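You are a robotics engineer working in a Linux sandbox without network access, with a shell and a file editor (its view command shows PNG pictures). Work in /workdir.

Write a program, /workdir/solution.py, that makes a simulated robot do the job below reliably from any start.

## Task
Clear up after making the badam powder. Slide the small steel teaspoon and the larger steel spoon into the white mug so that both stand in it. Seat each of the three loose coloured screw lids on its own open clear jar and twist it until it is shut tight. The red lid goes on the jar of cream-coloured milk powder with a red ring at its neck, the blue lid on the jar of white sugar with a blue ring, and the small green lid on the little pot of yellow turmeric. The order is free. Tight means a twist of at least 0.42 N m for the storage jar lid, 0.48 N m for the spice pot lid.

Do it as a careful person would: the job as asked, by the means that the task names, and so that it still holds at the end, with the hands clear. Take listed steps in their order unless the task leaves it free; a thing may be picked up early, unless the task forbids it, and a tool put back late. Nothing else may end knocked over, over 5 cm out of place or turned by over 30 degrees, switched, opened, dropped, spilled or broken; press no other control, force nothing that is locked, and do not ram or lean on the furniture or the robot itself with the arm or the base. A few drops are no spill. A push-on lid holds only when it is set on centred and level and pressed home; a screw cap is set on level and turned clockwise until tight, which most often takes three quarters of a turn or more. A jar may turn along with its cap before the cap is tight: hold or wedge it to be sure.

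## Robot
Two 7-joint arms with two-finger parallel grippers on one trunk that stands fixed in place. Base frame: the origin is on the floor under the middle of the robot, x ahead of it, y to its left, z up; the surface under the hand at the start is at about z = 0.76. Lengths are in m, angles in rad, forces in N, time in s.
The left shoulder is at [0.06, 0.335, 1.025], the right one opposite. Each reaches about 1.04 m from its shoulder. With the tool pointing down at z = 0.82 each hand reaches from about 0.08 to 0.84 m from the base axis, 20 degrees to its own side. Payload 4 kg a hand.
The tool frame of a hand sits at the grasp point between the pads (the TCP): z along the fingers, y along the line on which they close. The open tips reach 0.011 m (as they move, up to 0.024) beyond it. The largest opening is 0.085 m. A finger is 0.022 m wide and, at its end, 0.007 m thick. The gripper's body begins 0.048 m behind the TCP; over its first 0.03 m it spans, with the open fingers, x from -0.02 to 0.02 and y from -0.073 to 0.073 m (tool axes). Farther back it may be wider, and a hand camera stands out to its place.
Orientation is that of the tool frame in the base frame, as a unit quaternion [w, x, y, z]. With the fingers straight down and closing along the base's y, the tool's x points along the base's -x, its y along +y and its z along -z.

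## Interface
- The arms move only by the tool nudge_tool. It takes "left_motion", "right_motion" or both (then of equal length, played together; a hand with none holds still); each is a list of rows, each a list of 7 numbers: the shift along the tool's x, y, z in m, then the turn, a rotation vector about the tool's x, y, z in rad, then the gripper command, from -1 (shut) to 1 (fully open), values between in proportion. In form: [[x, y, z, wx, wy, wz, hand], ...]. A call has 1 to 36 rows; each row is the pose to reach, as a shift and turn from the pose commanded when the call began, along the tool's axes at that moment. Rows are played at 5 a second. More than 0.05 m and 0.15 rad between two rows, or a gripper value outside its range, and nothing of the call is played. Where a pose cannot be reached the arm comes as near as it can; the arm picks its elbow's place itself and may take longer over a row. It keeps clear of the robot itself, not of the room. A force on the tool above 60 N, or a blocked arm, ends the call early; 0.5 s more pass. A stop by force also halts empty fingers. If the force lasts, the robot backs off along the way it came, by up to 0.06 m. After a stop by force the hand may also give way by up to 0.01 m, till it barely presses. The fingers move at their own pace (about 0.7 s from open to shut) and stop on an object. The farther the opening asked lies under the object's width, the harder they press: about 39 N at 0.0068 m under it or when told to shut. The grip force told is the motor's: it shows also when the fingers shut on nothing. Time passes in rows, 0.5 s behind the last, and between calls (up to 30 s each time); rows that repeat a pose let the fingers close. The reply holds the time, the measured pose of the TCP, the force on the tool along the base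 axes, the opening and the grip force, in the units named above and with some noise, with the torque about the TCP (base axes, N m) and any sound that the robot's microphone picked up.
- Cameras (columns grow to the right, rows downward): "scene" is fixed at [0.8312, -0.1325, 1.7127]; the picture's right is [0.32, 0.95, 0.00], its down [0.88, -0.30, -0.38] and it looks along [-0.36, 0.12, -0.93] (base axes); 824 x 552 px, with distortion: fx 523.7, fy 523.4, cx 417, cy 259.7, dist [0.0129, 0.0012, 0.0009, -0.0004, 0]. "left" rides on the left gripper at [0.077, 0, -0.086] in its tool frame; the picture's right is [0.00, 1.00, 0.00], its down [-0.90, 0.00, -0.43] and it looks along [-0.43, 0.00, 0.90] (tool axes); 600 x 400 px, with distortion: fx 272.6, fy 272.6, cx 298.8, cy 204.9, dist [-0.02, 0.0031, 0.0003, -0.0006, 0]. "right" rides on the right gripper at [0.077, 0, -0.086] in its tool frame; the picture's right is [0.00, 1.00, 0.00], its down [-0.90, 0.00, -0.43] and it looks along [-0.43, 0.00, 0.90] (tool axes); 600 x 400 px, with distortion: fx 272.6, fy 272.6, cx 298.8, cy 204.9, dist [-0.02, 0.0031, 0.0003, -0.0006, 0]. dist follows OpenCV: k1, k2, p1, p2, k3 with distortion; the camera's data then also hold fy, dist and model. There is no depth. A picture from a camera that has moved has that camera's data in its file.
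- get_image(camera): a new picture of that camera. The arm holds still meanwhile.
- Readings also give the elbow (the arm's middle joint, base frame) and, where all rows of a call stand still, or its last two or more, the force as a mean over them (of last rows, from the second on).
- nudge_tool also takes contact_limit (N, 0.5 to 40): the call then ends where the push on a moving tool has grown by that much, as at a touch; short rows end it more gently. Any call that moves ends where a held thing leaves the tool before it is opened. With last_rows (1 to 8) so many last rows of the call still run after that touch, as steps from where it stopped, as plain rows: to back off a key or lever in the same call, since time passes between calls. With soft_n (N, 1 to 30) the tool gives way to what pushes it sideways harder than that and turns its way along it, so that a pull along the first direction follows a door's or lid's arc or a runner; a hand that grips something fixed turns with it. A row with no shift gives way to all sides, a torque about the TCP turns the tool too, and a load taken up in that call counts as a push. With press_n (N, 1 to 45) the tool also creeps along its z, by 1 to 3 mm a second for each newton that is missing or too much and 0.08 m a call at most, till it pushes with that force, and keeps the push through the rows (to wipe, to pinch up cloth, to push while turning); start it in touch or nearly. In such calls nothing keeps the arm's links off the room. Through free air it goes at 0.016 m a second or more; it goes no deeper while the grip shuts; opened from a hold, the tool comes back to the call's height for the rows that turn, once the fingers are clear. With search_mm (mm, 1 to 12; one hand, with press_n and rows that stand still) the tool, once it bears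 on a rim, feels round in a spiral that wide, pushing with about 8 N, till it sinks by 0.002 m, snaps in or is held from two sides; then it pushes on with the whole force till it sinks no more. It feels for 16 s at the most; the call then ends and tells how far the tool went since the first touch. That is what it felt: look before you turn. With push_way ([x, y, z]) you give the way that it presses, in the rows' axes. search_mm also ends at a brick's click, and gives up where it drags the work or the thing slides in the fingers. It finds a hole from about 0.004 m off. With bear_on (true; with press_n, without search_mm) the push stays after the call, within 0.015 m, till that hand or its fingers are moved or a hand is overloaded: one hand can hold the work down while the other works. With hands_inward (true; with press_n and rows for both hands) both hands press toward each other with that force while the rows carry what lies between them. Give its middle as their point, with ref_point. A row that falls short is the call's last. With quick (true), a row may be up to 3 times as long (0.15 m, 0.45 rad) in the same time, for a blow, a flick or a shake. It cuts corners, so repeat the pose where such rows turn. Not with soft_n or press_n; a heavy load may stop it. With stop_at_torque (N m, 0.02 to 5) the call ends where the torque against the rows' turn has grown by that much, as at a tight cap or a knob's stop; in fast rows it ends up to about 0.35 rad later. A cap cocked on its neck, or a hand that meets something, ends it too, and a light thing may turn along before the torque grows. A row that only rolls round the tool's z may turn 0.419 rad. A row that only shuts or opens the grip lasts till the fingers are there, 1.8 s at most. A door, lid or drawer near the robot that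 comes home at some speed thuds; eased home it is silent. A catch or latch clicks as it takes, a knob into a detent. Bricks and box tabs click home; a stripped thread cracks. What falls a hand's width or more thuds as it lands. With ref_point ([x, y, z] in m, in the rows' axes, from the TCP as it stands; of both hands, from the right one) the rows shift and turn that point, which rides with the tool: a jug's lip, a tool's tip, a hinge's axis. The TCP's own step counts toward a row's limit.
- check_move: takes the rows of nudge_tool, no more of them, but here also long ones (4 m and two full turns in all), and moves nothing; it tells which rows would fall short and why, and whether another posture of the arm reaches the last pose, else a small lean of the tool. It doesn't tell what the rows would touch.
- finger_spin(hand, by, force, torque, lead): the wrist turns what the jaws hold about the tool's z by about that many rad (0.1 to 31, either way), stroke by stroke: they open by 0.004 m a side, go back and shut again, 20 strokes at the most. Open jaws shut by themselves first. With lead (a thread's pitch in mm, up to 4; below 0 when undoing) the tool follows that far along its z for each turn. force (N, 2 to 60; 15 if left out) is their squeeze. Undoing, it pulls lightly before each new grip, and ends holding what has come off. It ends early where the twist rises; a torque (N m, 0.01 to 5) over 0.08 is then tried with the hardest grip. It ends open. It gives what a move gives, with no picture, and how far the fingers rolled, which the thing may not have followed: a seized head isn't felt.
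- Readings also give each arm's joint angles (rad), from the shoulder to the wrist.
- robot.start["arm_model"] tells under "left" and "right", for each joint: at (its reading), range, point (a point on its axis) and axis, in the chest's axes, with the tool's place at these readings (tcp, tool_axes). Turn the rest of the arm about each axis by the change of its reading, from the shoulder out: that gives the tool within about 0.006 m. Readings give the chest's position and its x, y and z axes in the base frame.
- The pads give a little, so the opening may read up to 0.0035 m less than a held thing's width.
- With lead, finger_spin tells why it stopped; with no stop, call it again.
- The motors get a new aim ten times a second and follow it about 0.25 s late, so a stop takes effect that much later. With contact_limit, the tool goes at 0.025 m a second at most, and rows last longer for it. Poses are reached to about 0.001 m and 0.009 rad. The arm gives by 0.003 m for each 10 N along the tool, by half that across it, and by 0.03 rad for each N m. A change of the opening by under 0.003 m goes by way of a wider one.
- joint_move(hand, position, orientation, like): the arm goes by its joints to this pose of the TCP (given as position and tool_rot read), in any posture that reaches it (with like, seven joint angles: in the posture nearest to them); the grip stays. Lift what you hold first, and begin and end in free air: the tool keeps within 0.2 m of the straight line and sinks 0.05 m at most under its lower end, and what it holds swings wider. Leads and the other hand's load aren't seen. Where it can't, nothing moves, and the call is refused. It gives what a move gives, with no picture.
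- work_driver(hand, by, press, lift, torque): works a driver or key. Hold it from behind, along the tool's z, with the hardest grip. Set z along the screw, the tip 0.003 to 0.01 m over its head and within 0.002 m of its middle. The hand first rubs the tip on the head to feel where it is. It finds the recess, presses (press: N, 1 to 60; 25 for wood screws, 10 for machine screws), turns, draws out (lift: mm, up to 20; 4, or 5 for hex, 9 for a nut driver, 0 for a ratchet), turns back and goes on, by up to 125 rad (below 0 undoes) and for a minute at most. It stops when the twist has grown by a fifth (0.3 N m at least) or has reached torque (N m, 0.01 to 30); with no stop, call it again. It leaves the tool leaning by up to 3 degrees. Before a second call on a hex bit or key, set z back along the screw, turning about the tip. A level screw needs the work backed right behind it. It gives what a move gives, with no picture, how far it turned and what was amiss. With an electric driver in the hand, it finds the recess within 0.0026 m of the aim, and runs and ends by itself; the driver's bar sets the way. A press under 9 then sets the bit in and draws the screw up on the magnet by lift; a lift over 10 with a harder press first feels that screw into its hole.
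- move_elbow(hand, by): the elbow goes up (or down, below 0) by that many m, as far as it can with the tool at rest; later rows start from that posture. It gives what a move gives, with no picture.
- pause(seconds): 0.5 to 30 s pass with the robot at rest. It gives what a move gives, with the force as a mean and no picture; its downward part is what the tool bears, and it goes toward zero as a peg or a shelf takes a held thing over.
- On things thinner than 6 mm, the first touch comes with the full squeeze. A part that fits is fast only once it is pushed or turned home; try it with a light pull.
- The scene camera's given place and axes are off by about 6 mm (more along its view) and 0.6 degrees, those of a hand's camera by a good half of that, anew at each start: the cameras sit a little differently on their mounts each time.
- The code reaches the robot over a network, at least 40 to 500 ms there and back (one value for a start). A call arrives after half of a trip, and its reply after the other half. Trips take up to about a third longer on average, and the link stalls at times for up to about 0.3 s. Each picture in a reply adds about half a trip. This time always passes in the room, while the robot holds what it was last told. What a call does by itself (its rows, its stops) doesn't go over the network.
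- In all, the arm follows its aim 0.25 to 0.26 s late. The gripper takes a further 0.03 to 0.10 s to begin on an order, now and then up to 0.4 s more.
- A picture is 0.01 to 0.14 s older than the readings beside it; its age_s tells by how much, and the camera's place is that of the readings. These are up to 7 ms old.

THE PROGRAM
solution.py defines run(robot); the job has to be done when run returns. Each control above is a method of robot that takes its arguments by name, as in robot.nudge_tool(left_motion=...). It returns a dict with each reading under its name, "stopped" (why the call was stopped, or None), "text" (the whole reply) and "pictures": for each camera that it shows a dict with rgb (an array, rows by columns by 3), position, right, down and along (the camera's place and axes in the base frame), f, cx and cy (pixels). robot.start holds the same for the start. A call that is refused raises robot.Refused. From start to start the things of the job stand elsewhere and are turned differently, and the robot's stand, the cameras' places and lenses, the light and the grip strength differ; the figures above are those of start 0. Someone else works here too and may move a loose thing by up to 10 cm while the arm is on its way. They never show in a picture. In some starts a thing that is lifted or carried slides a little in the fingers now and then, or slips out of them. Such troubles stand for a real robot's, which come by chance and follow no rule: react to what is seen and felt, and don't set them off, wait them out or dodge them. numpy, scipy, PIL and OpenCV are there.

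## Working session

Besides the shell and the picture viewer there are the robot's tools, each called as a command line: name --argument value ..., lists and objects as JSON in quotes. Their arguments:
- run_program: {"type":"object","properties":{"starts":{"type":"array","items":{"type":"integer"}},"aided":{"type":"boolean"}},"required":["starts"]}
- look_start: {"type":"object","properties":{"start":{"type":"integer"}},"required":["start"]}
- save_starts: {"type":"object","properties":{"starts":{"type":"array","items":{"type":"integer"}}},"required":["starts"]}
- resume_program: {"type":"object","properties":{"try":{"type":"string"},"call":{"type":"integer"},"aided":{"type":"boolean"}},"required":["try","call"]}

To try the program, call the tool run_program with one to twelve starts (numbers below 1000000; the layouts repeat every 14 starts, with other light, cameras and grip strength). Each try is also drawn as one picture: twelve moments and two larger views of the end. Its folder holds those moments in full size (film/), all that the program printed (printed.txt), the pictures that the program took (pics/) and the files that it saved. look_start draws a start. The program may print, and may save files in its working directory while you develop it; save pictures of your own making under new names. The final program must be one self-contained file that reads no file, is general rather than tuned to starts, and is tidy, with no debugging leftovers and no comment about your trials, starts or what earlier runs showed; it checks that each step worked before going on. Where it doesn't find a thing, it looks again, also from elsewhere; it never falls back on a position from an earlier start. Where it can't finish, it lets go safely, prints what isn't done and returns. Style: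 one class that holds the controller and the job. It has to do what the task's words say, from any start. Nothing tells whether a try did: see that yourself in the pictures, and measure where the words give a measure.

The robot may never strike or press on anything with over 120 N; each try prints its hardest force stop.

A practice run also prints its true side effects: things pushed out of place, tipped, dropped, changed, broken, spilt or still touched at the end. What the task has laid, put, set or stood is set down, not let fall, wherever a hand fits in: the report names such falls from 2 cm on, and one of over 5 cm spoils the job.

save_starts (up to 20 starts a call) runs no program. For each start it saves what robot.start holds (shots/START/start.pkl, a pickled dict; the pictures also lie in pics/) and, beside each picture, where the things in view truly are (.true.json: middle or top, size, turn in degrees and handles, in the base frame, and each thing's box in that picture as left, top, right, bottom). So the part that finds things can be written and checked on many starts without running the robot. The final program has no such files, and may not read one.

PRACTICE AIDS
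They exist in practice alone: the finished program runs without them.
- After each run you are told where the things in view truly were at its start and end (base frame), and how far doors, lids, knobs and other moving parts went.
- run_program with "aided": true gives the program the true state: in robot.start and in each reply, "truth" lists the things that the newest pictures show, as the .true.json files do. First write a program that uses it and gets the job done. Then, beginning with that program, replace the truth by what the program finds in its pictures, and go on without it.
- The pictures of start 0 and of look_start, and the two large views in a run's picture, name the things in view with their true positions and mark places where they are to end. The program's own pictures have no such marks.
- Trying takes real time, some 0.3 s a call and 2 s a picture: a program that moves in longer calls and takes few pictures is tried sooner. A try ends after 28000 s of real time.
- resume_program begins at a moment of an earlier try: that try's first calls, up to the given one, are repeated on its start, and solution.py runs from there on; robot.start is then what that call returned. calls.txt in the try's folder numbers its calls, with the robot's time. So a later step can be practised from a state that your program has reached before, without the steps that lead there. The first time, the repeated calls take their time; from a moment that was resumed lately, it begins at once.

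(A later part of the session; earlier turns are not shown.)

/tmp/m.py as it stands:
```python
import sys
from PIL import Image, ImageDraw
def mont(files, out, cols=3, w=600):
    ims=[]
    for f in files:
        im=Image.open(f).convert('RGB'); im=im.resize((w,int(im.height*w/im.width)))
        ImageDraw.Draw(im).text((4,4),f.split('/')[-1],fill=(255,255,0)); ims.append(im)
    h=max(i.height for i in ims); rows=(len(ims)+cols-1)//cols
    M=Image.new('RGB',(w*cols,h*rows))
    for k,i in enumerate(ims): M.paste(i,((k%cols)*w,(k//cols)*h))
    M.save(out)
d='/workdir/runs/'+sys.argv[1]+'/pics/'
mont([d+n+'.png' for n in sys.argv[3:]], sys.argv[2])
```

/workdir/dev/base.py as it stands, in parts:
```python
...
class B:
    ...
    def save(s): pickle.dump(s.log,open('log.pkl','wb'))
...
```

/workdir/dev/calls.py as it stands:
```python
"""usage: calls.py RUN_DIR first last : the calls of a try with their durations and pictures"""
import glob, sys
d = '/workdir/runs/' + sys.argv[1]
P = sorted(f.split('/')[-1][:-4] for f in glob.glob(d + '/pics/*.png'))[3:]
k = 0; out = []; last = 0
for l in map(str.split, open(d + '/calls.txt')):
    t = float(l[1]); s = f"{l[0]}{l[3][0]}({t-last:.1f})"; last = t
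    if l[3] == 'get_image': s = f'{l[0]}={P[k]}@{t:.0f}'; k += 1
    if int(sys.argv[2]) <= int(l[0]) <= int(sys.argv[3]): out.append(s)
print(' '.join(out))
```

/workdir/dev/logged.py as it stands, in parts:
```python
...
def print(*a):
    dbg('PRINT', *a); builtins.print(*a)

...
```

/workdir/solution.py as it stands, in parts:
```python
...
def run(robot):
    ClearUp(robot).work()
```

```bash
cd /workdir; cmp solution.py final_056.py && echo unchanged; python3 dev/ends.py 057; python3 dev/calls.py 057_start900508 150 378; echo; python3 dev/calls.py 057_start901109 160 275
```

```text
unchanged
150n(1.7) 151n(1.2) 152n(1.2) 153n(1.7) 154n(1.4) 155n(2.0) 156n(0.8) 157n(1.7) 158n(1.6) 159n(2.8) 160j(4.8) 161n(1.7) 162n(1.2) 163n(1.1) 164j(4.2) 165=197_scene@337 166=198_scene@339 167j(5.4) 168n(3.4) 169=201_right@348 170n(4.2) 171=203_right@353 172n(2.0) 173n(4.6) 174n(1.3) 175n(1.2) 176n(1.7) 177n(1.1) 178n(1.0) 179n(1.1) 180n(0.8) 181n(4.0) 182n(0.8) 183n(1.3) 184n(1.9) 185j(4.3) 186=220_scene@380 187=221_scene@386 188j(10.5) 189n(3.5) 190=224_right@400 191n(2.7) 192n(1.0) 193j(11.2) 194n(3.3) 195=230_right@418 196n(4.1) 197=232_right@422 198n(1.9) 199n(4.6) 200n(1.3) 201n(1.8) 202n(1.4) 203n(1.0) 204n(1.6) 205n(1.4) 206n(1.0) 207n(1.1) 208n(0.8) 209n(1.3) 210n(1.4) 211j(4.4) 212=248_scene@448 213j(10.1) 214=250_left@458 215j(7.0) 216=252_scene@465 217j(13.2) 218n(3.3) 219=255_left@482 220n(4.2) 221=257_left@486 222n(2.0) 223n(4.7) 224n(1.2) 225n(1.3) 226n(1.7) 227n(1.1) 228n(1.5) 229n(1.0) 230n(1.1) 231n(0.8) 232n(1.4) 233n(1.4) 234n(1.0) 235n(1.5) 236j(9.9) 237=274_scene@518 238j(10.0) 239=276_left@528 240j(6.8) 241=278_scene@535 242j(5.2) 243n(3.3) 244=281_left@543 245n(4.2) 246=283_left@548 247n(2.1) 248n(4.7) 249n(1.2) 250n(1.8) 251n(1.3) 252n(1.1) 253n(1.5)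 254n(1.5) 255n(0.8) 256n(1.2) 257n(3.5) 258j(4.2) 259=297_left@573 260n(2.7) 261n(5.7) 262n(1.3) 263n(1.7) 264n(1.2) 265n(1.1) 266j(5.5) 267=305_scene@592 268=306_scene@592 269j(6.5) 270n(4.3) 271=309_right@604 272n(4.4) 273=311_right@608 274=312_right@608 275n(1.5) 276n(1.2) 277n(1.5) 278n(1.8) 279n(2.1) 280n(2.0) 281=319_right@618 282=320_right@619 283n(2.0) 284n(1.2) 285n(4.8) 286n(1.3) 287n(1.6) 288=327_right@630 289j(5.5) 290n(2.4) 291n(1.4) 292n(1.3) 293n(2.0) 294n(1.7) 295n(6.2) 296n(1.8) 297n(1.0) 298n(6.0) 299=338_right@659 300n(1.4) 301n(1.2) 302n(1.4) 303n(1.8) 304n(4.1) 305n(0.9) 306n(1.0) 307n(3.6) 308=348_right@675 309n(1.4) 310n(1.4) 311n(1.8) 312n(1.6) 313n(1.4) 314n(1.3) 315n(1.2) 316n(1.0) 317n(2.3) 318n(1.4) 319n(3.2) 320j(5.1) 321n(1.6) 322n(1.3) 323n(1.0) 324j(3.8) 325=366_scene@706 326=367_scene@708 327j(12.4) 328n(3.3) 329=370_left@724 330n(4.1) 331=372_left@728 332n(2.2) 333n(4.7) 334n(1.2) 335n(1.9) 336n(1.3) 337n(1.6) 338n(0.8) 339n(1.0) 340n(0.9) 341n(1.2) 342n(2.5) 343j(2.4) 344n(1.8) 345n(2.6) 346n(1.4) 347n(1.0) 348n(1.5) 349j(8.4) 350=392_scene@767 351=393_scene@772 352j(9.5) 353n(3.4) 354=396_left@785 355n(4.1) 356=398_left@789 357n(2.1) 358n(4.7) 359n(1.2) 360n(1.8) 361n(0.9) 362n(1.0) 363n(1.6) 364n(0.9) 365n(0.8) 366n(1.4) 367n(2.7) 368j(7.1) 369=412_left@815 370n(2.5) 371n(5.7) 372n(0.9) 373n(1.6) 374n(1.1) 375n(1.6) 376j(5.6) 377=420_scene@834 378=421_scene@835

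160n(1.6) 161n(1.3) 162n(1.0) 163j(4.3) 164=196_scene@317 165=197_scene@319 166j(11.2) 167n(3.4) 168=200_left@334 169n(3.9) 170=203_left@338 171n(2.1) 172n(4.6) 173n(1.2) 174n(1.7) 175n(1.3) 176n(1.5) 177n(1.0) 178n(1.2) 179n(1.3) 180n(1.2) 181n(1.2) 182n(1.0) 183n(1.6) 184j(10.7) 185=219_scene@370 186=220_scene@375 187j(11.4) 188n(3.3) 189=223_left@389 190n(4.0) 191=225_left@394 192n(2.0) 193n(4.6) 194n(1.2) 195n(1.1) 196n(1.8) 197n(0.8) 198n(1.0) 199n(0.8) 200n(1.0) 201n(0.7) 202n(1.2) 203n(3.2) 204j(5.5) 205j(4.8) 206n(0.7) 207j(4.9) 208j(4.7) 209n(1.4) 210n(10.0) 211n(1.2) 212n(3.2) 213j(4.9) 214j(4.7) 215=255_left@459 216n(2.5) 217n(5.7) 218n(1.3) 219n(1.6) 220n(1.0) 221n(1.4) 222j(4.9) 223=264_scene@478 224=265_scene@478 225=266_scene@480 226j(5.0) 227n(3.4) 228=269_left@488 229n(4.2) 230=271_left@493 231n(2.0) 232n(4.5) 233n(1.2) 234n(1.2) 235n(1.8) 236n(1.0) 237n(0.9) 238n(0.8) 239n(1.0) 240n(0.8) 241n(1.2) 242n(3.4) 243j(3.9) 244=286_left@516 245n(2.6) 246n(5.5) 247n(1.0) 248n(1.6) 249n(1.0) 250n(1.0) 251j(4.9) 252=295_scene@534 253=296_scene@534 254j(6.8) 255n(4.2) 256=299_right@546 257n(4.4) 258=301_right@550 259=302_right@550 260n(1.5) 261n(1.2) 262n(1.4) 263n(1.7) 264n(2.0) 265n(2.7) 266=309_right@561 267=310_right@561 268n(1.7) 269n(1.2) 270n(4.8) 271n(1.1) 272n(1.6) 273=317_right@571 274n(1.5) 275n(1.8)
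```

View /tmp/ends.png

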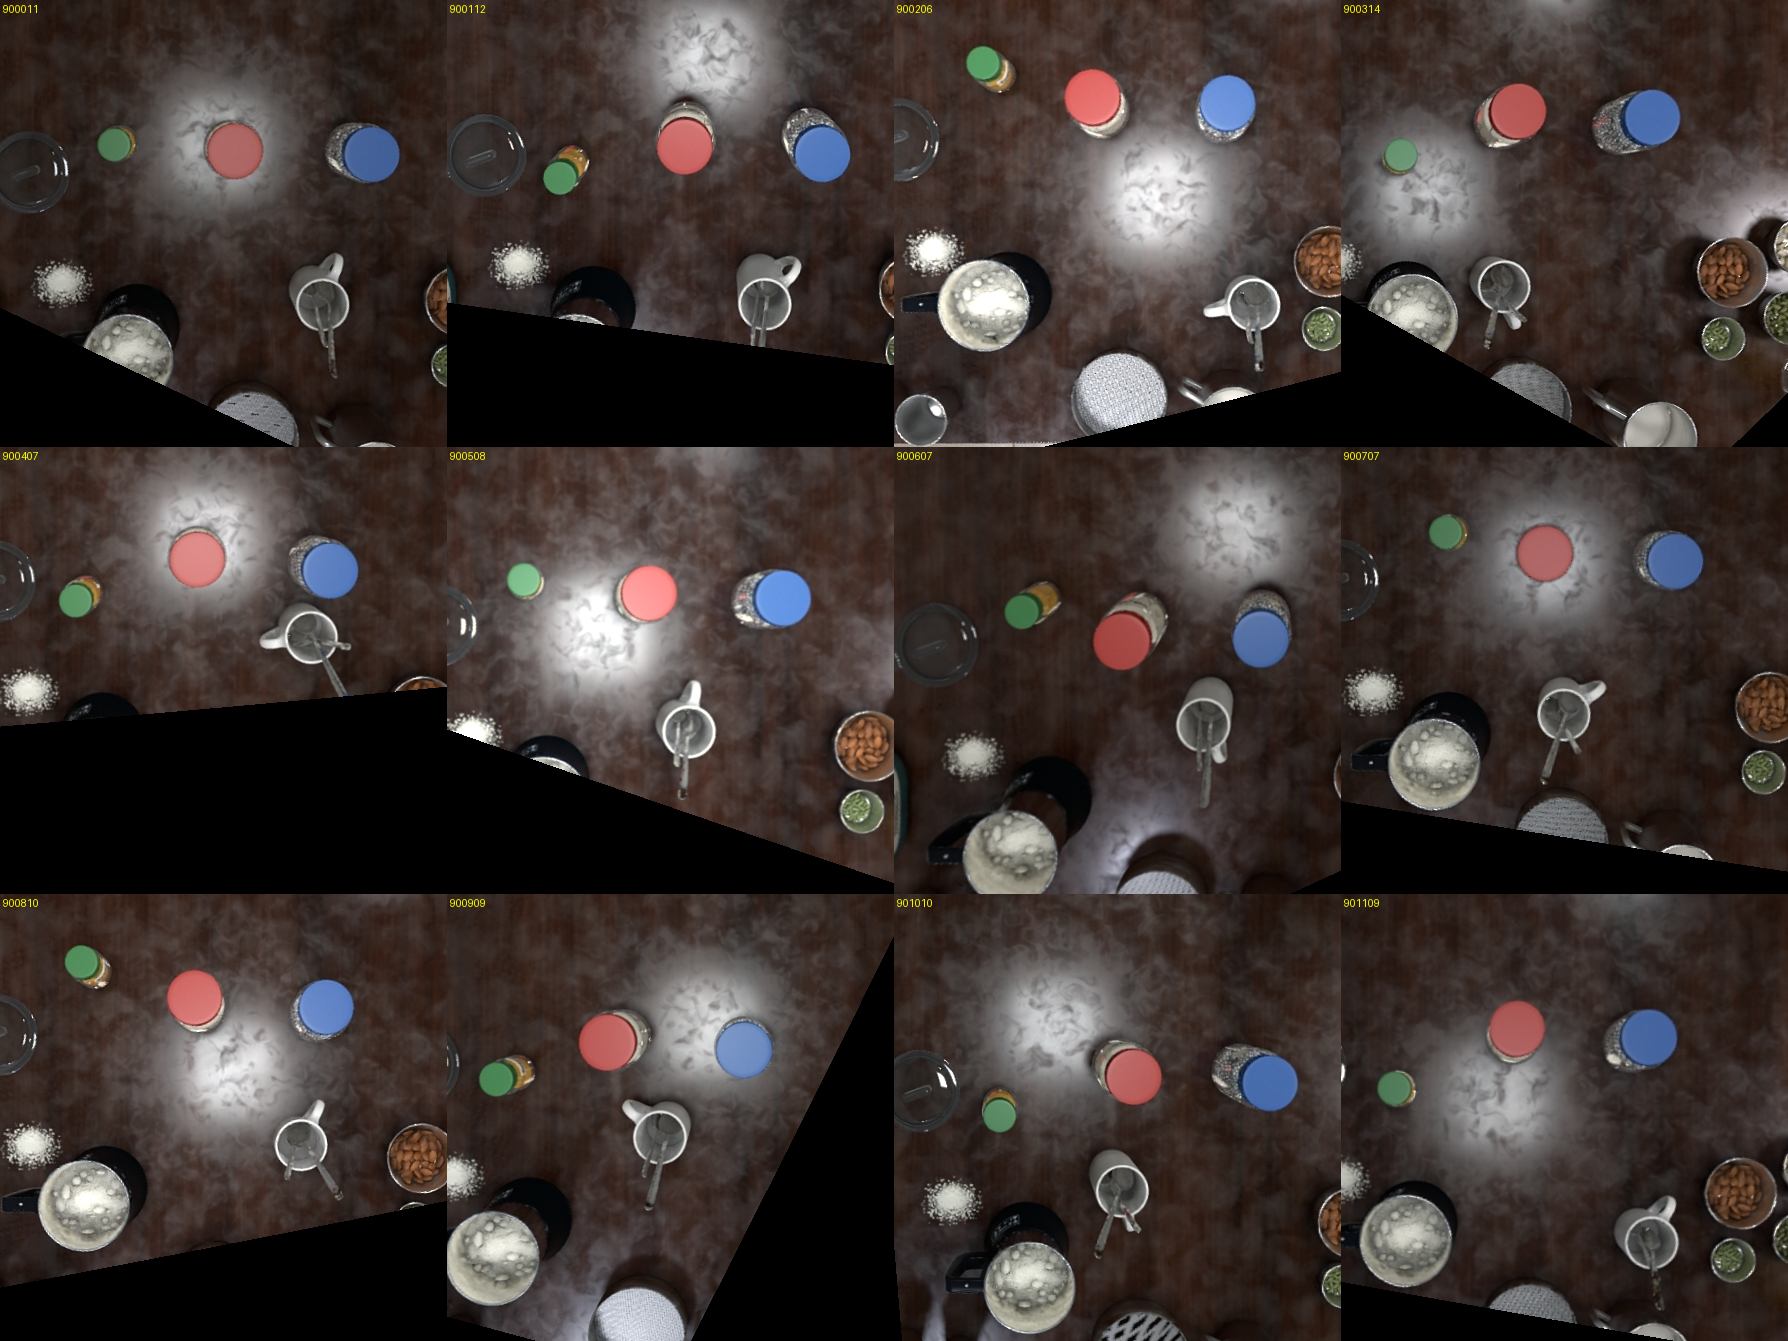

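```bash
cd /workdir; L=$(ls runs/057_start901109/pics | grep scene.png | tail -1); python3 - "$L" <<'E'
import sys,subprocess
from PIL import Image
subprocess.run('python3 /tmp/m.py 057_start900508 /tmp/b.png 221_scene 278_scene 393_scene',shell=True)
b=Image.open('/tmp/b.png').convert('RGB')
a=Image.open('/workdir/runs/057_start901109/pics/286_left.png').convert('RGB')
import glob
f=Image.open(sorted(glob.glob('/workdir/runs/057_start901109/film/*'))[-1]).convert('RGB')
s=Image.open('/workdir/runs/057_start901109/pics/'+sys.argv[1]).convert('RGB')
o=Image.new('RGB',(1800,b.height+600)); o.paste(b,(0,0))
f.thumbnail((900,600)); o.paste(f,(0,b.height)); o.paste(s,(920,b.height)); o.save('/tmp/a.png'); print(f.size)
E
grep -h -o "red lid.*N m\|blue lid.*N m" runs/05[67]_*/printed.txt | grep -o "0\.[0-9]*" | sort | sed -n '1p;$p'; grep -h -o "green lid.*N m" runs/05[67]_*/printed.txt | grep -o "0\.[0-9]*" | sort | sed -n '1p;$p'; grep -c "missed" runs/05[67]_*/printed.txt | grep -v ":0"; grep -c "left the tool" runs/05[67]_*/printed.txt | grep -v ":0"; cmp solution.py runs/057_start901109/solution.py && cmp solution.py runs/056_start800011/solution.py && echo tested-file
```

```text
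(640, 400)
0.53
0.65
0.61
0.68
runs/056_start800607/printed.txt:1
runs/056_start800906/printed.txt:1
runs/057_start900407/printed.txt:1
runs/057_start900909/printed.txt:1
runs/057_start901109/printed.txt:1
runs/056_start801002/printed.txt:2
runs/057_start900508/printed.txt:4
tested-file
```

View /tmp/a.png

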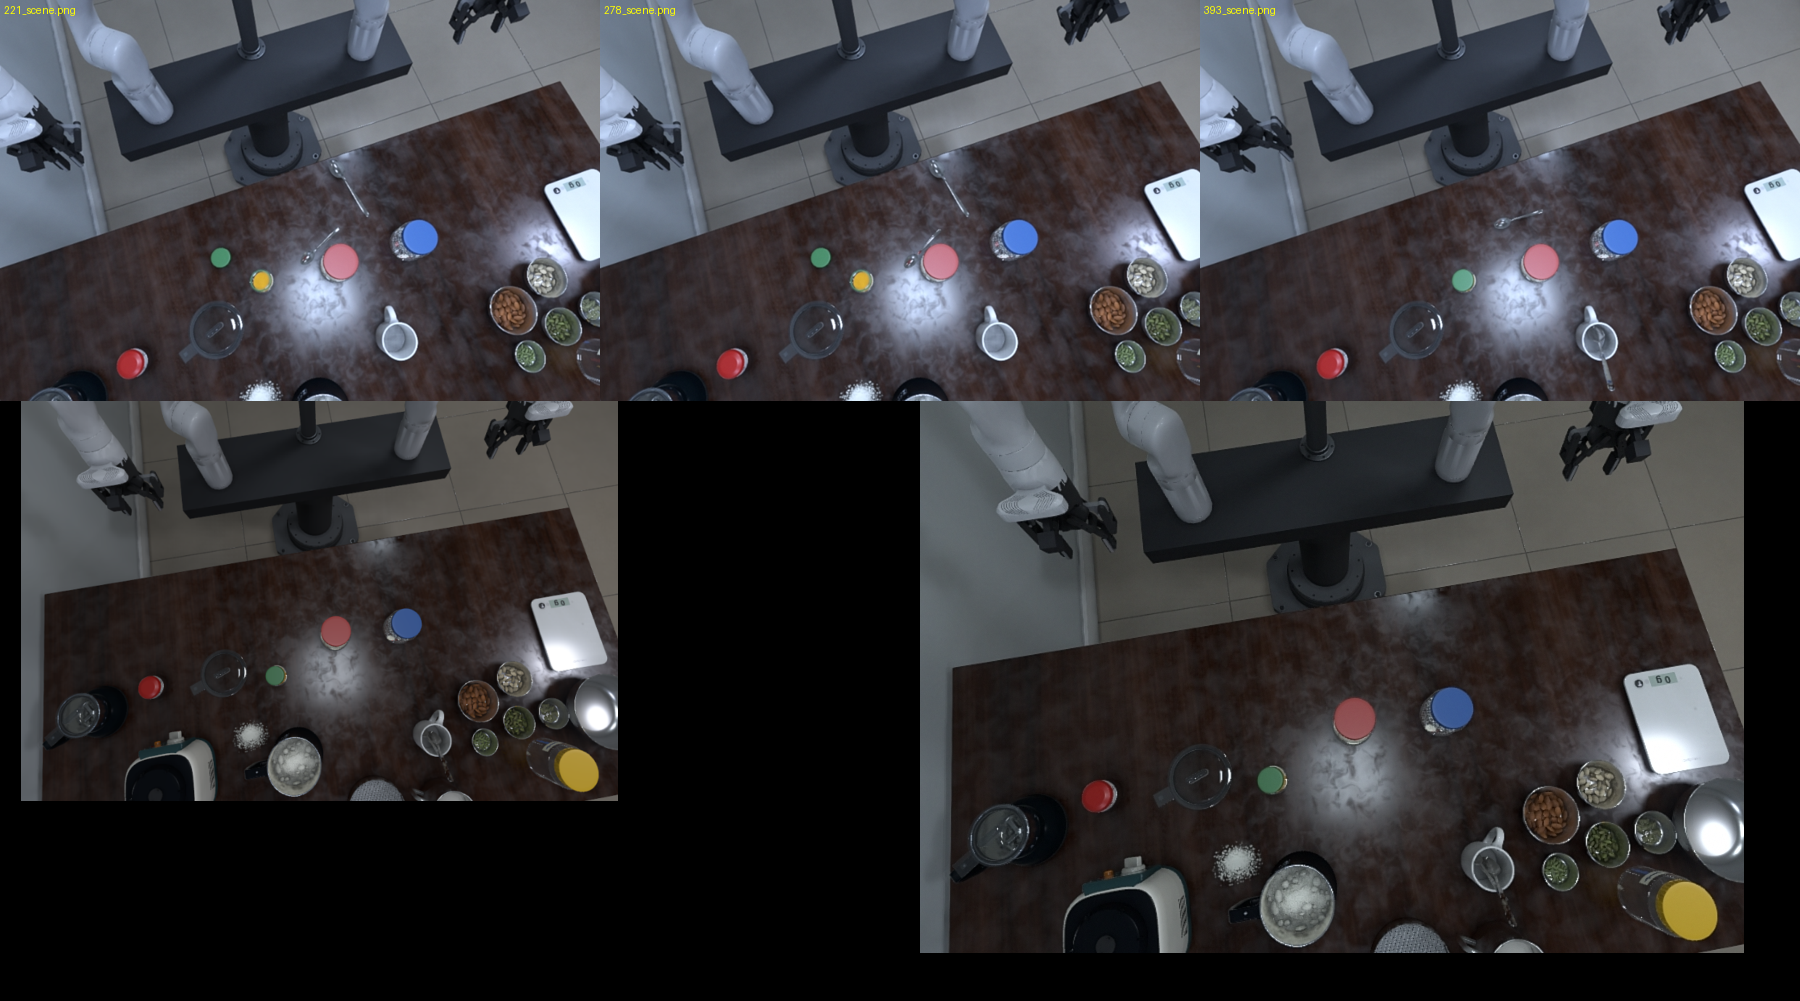

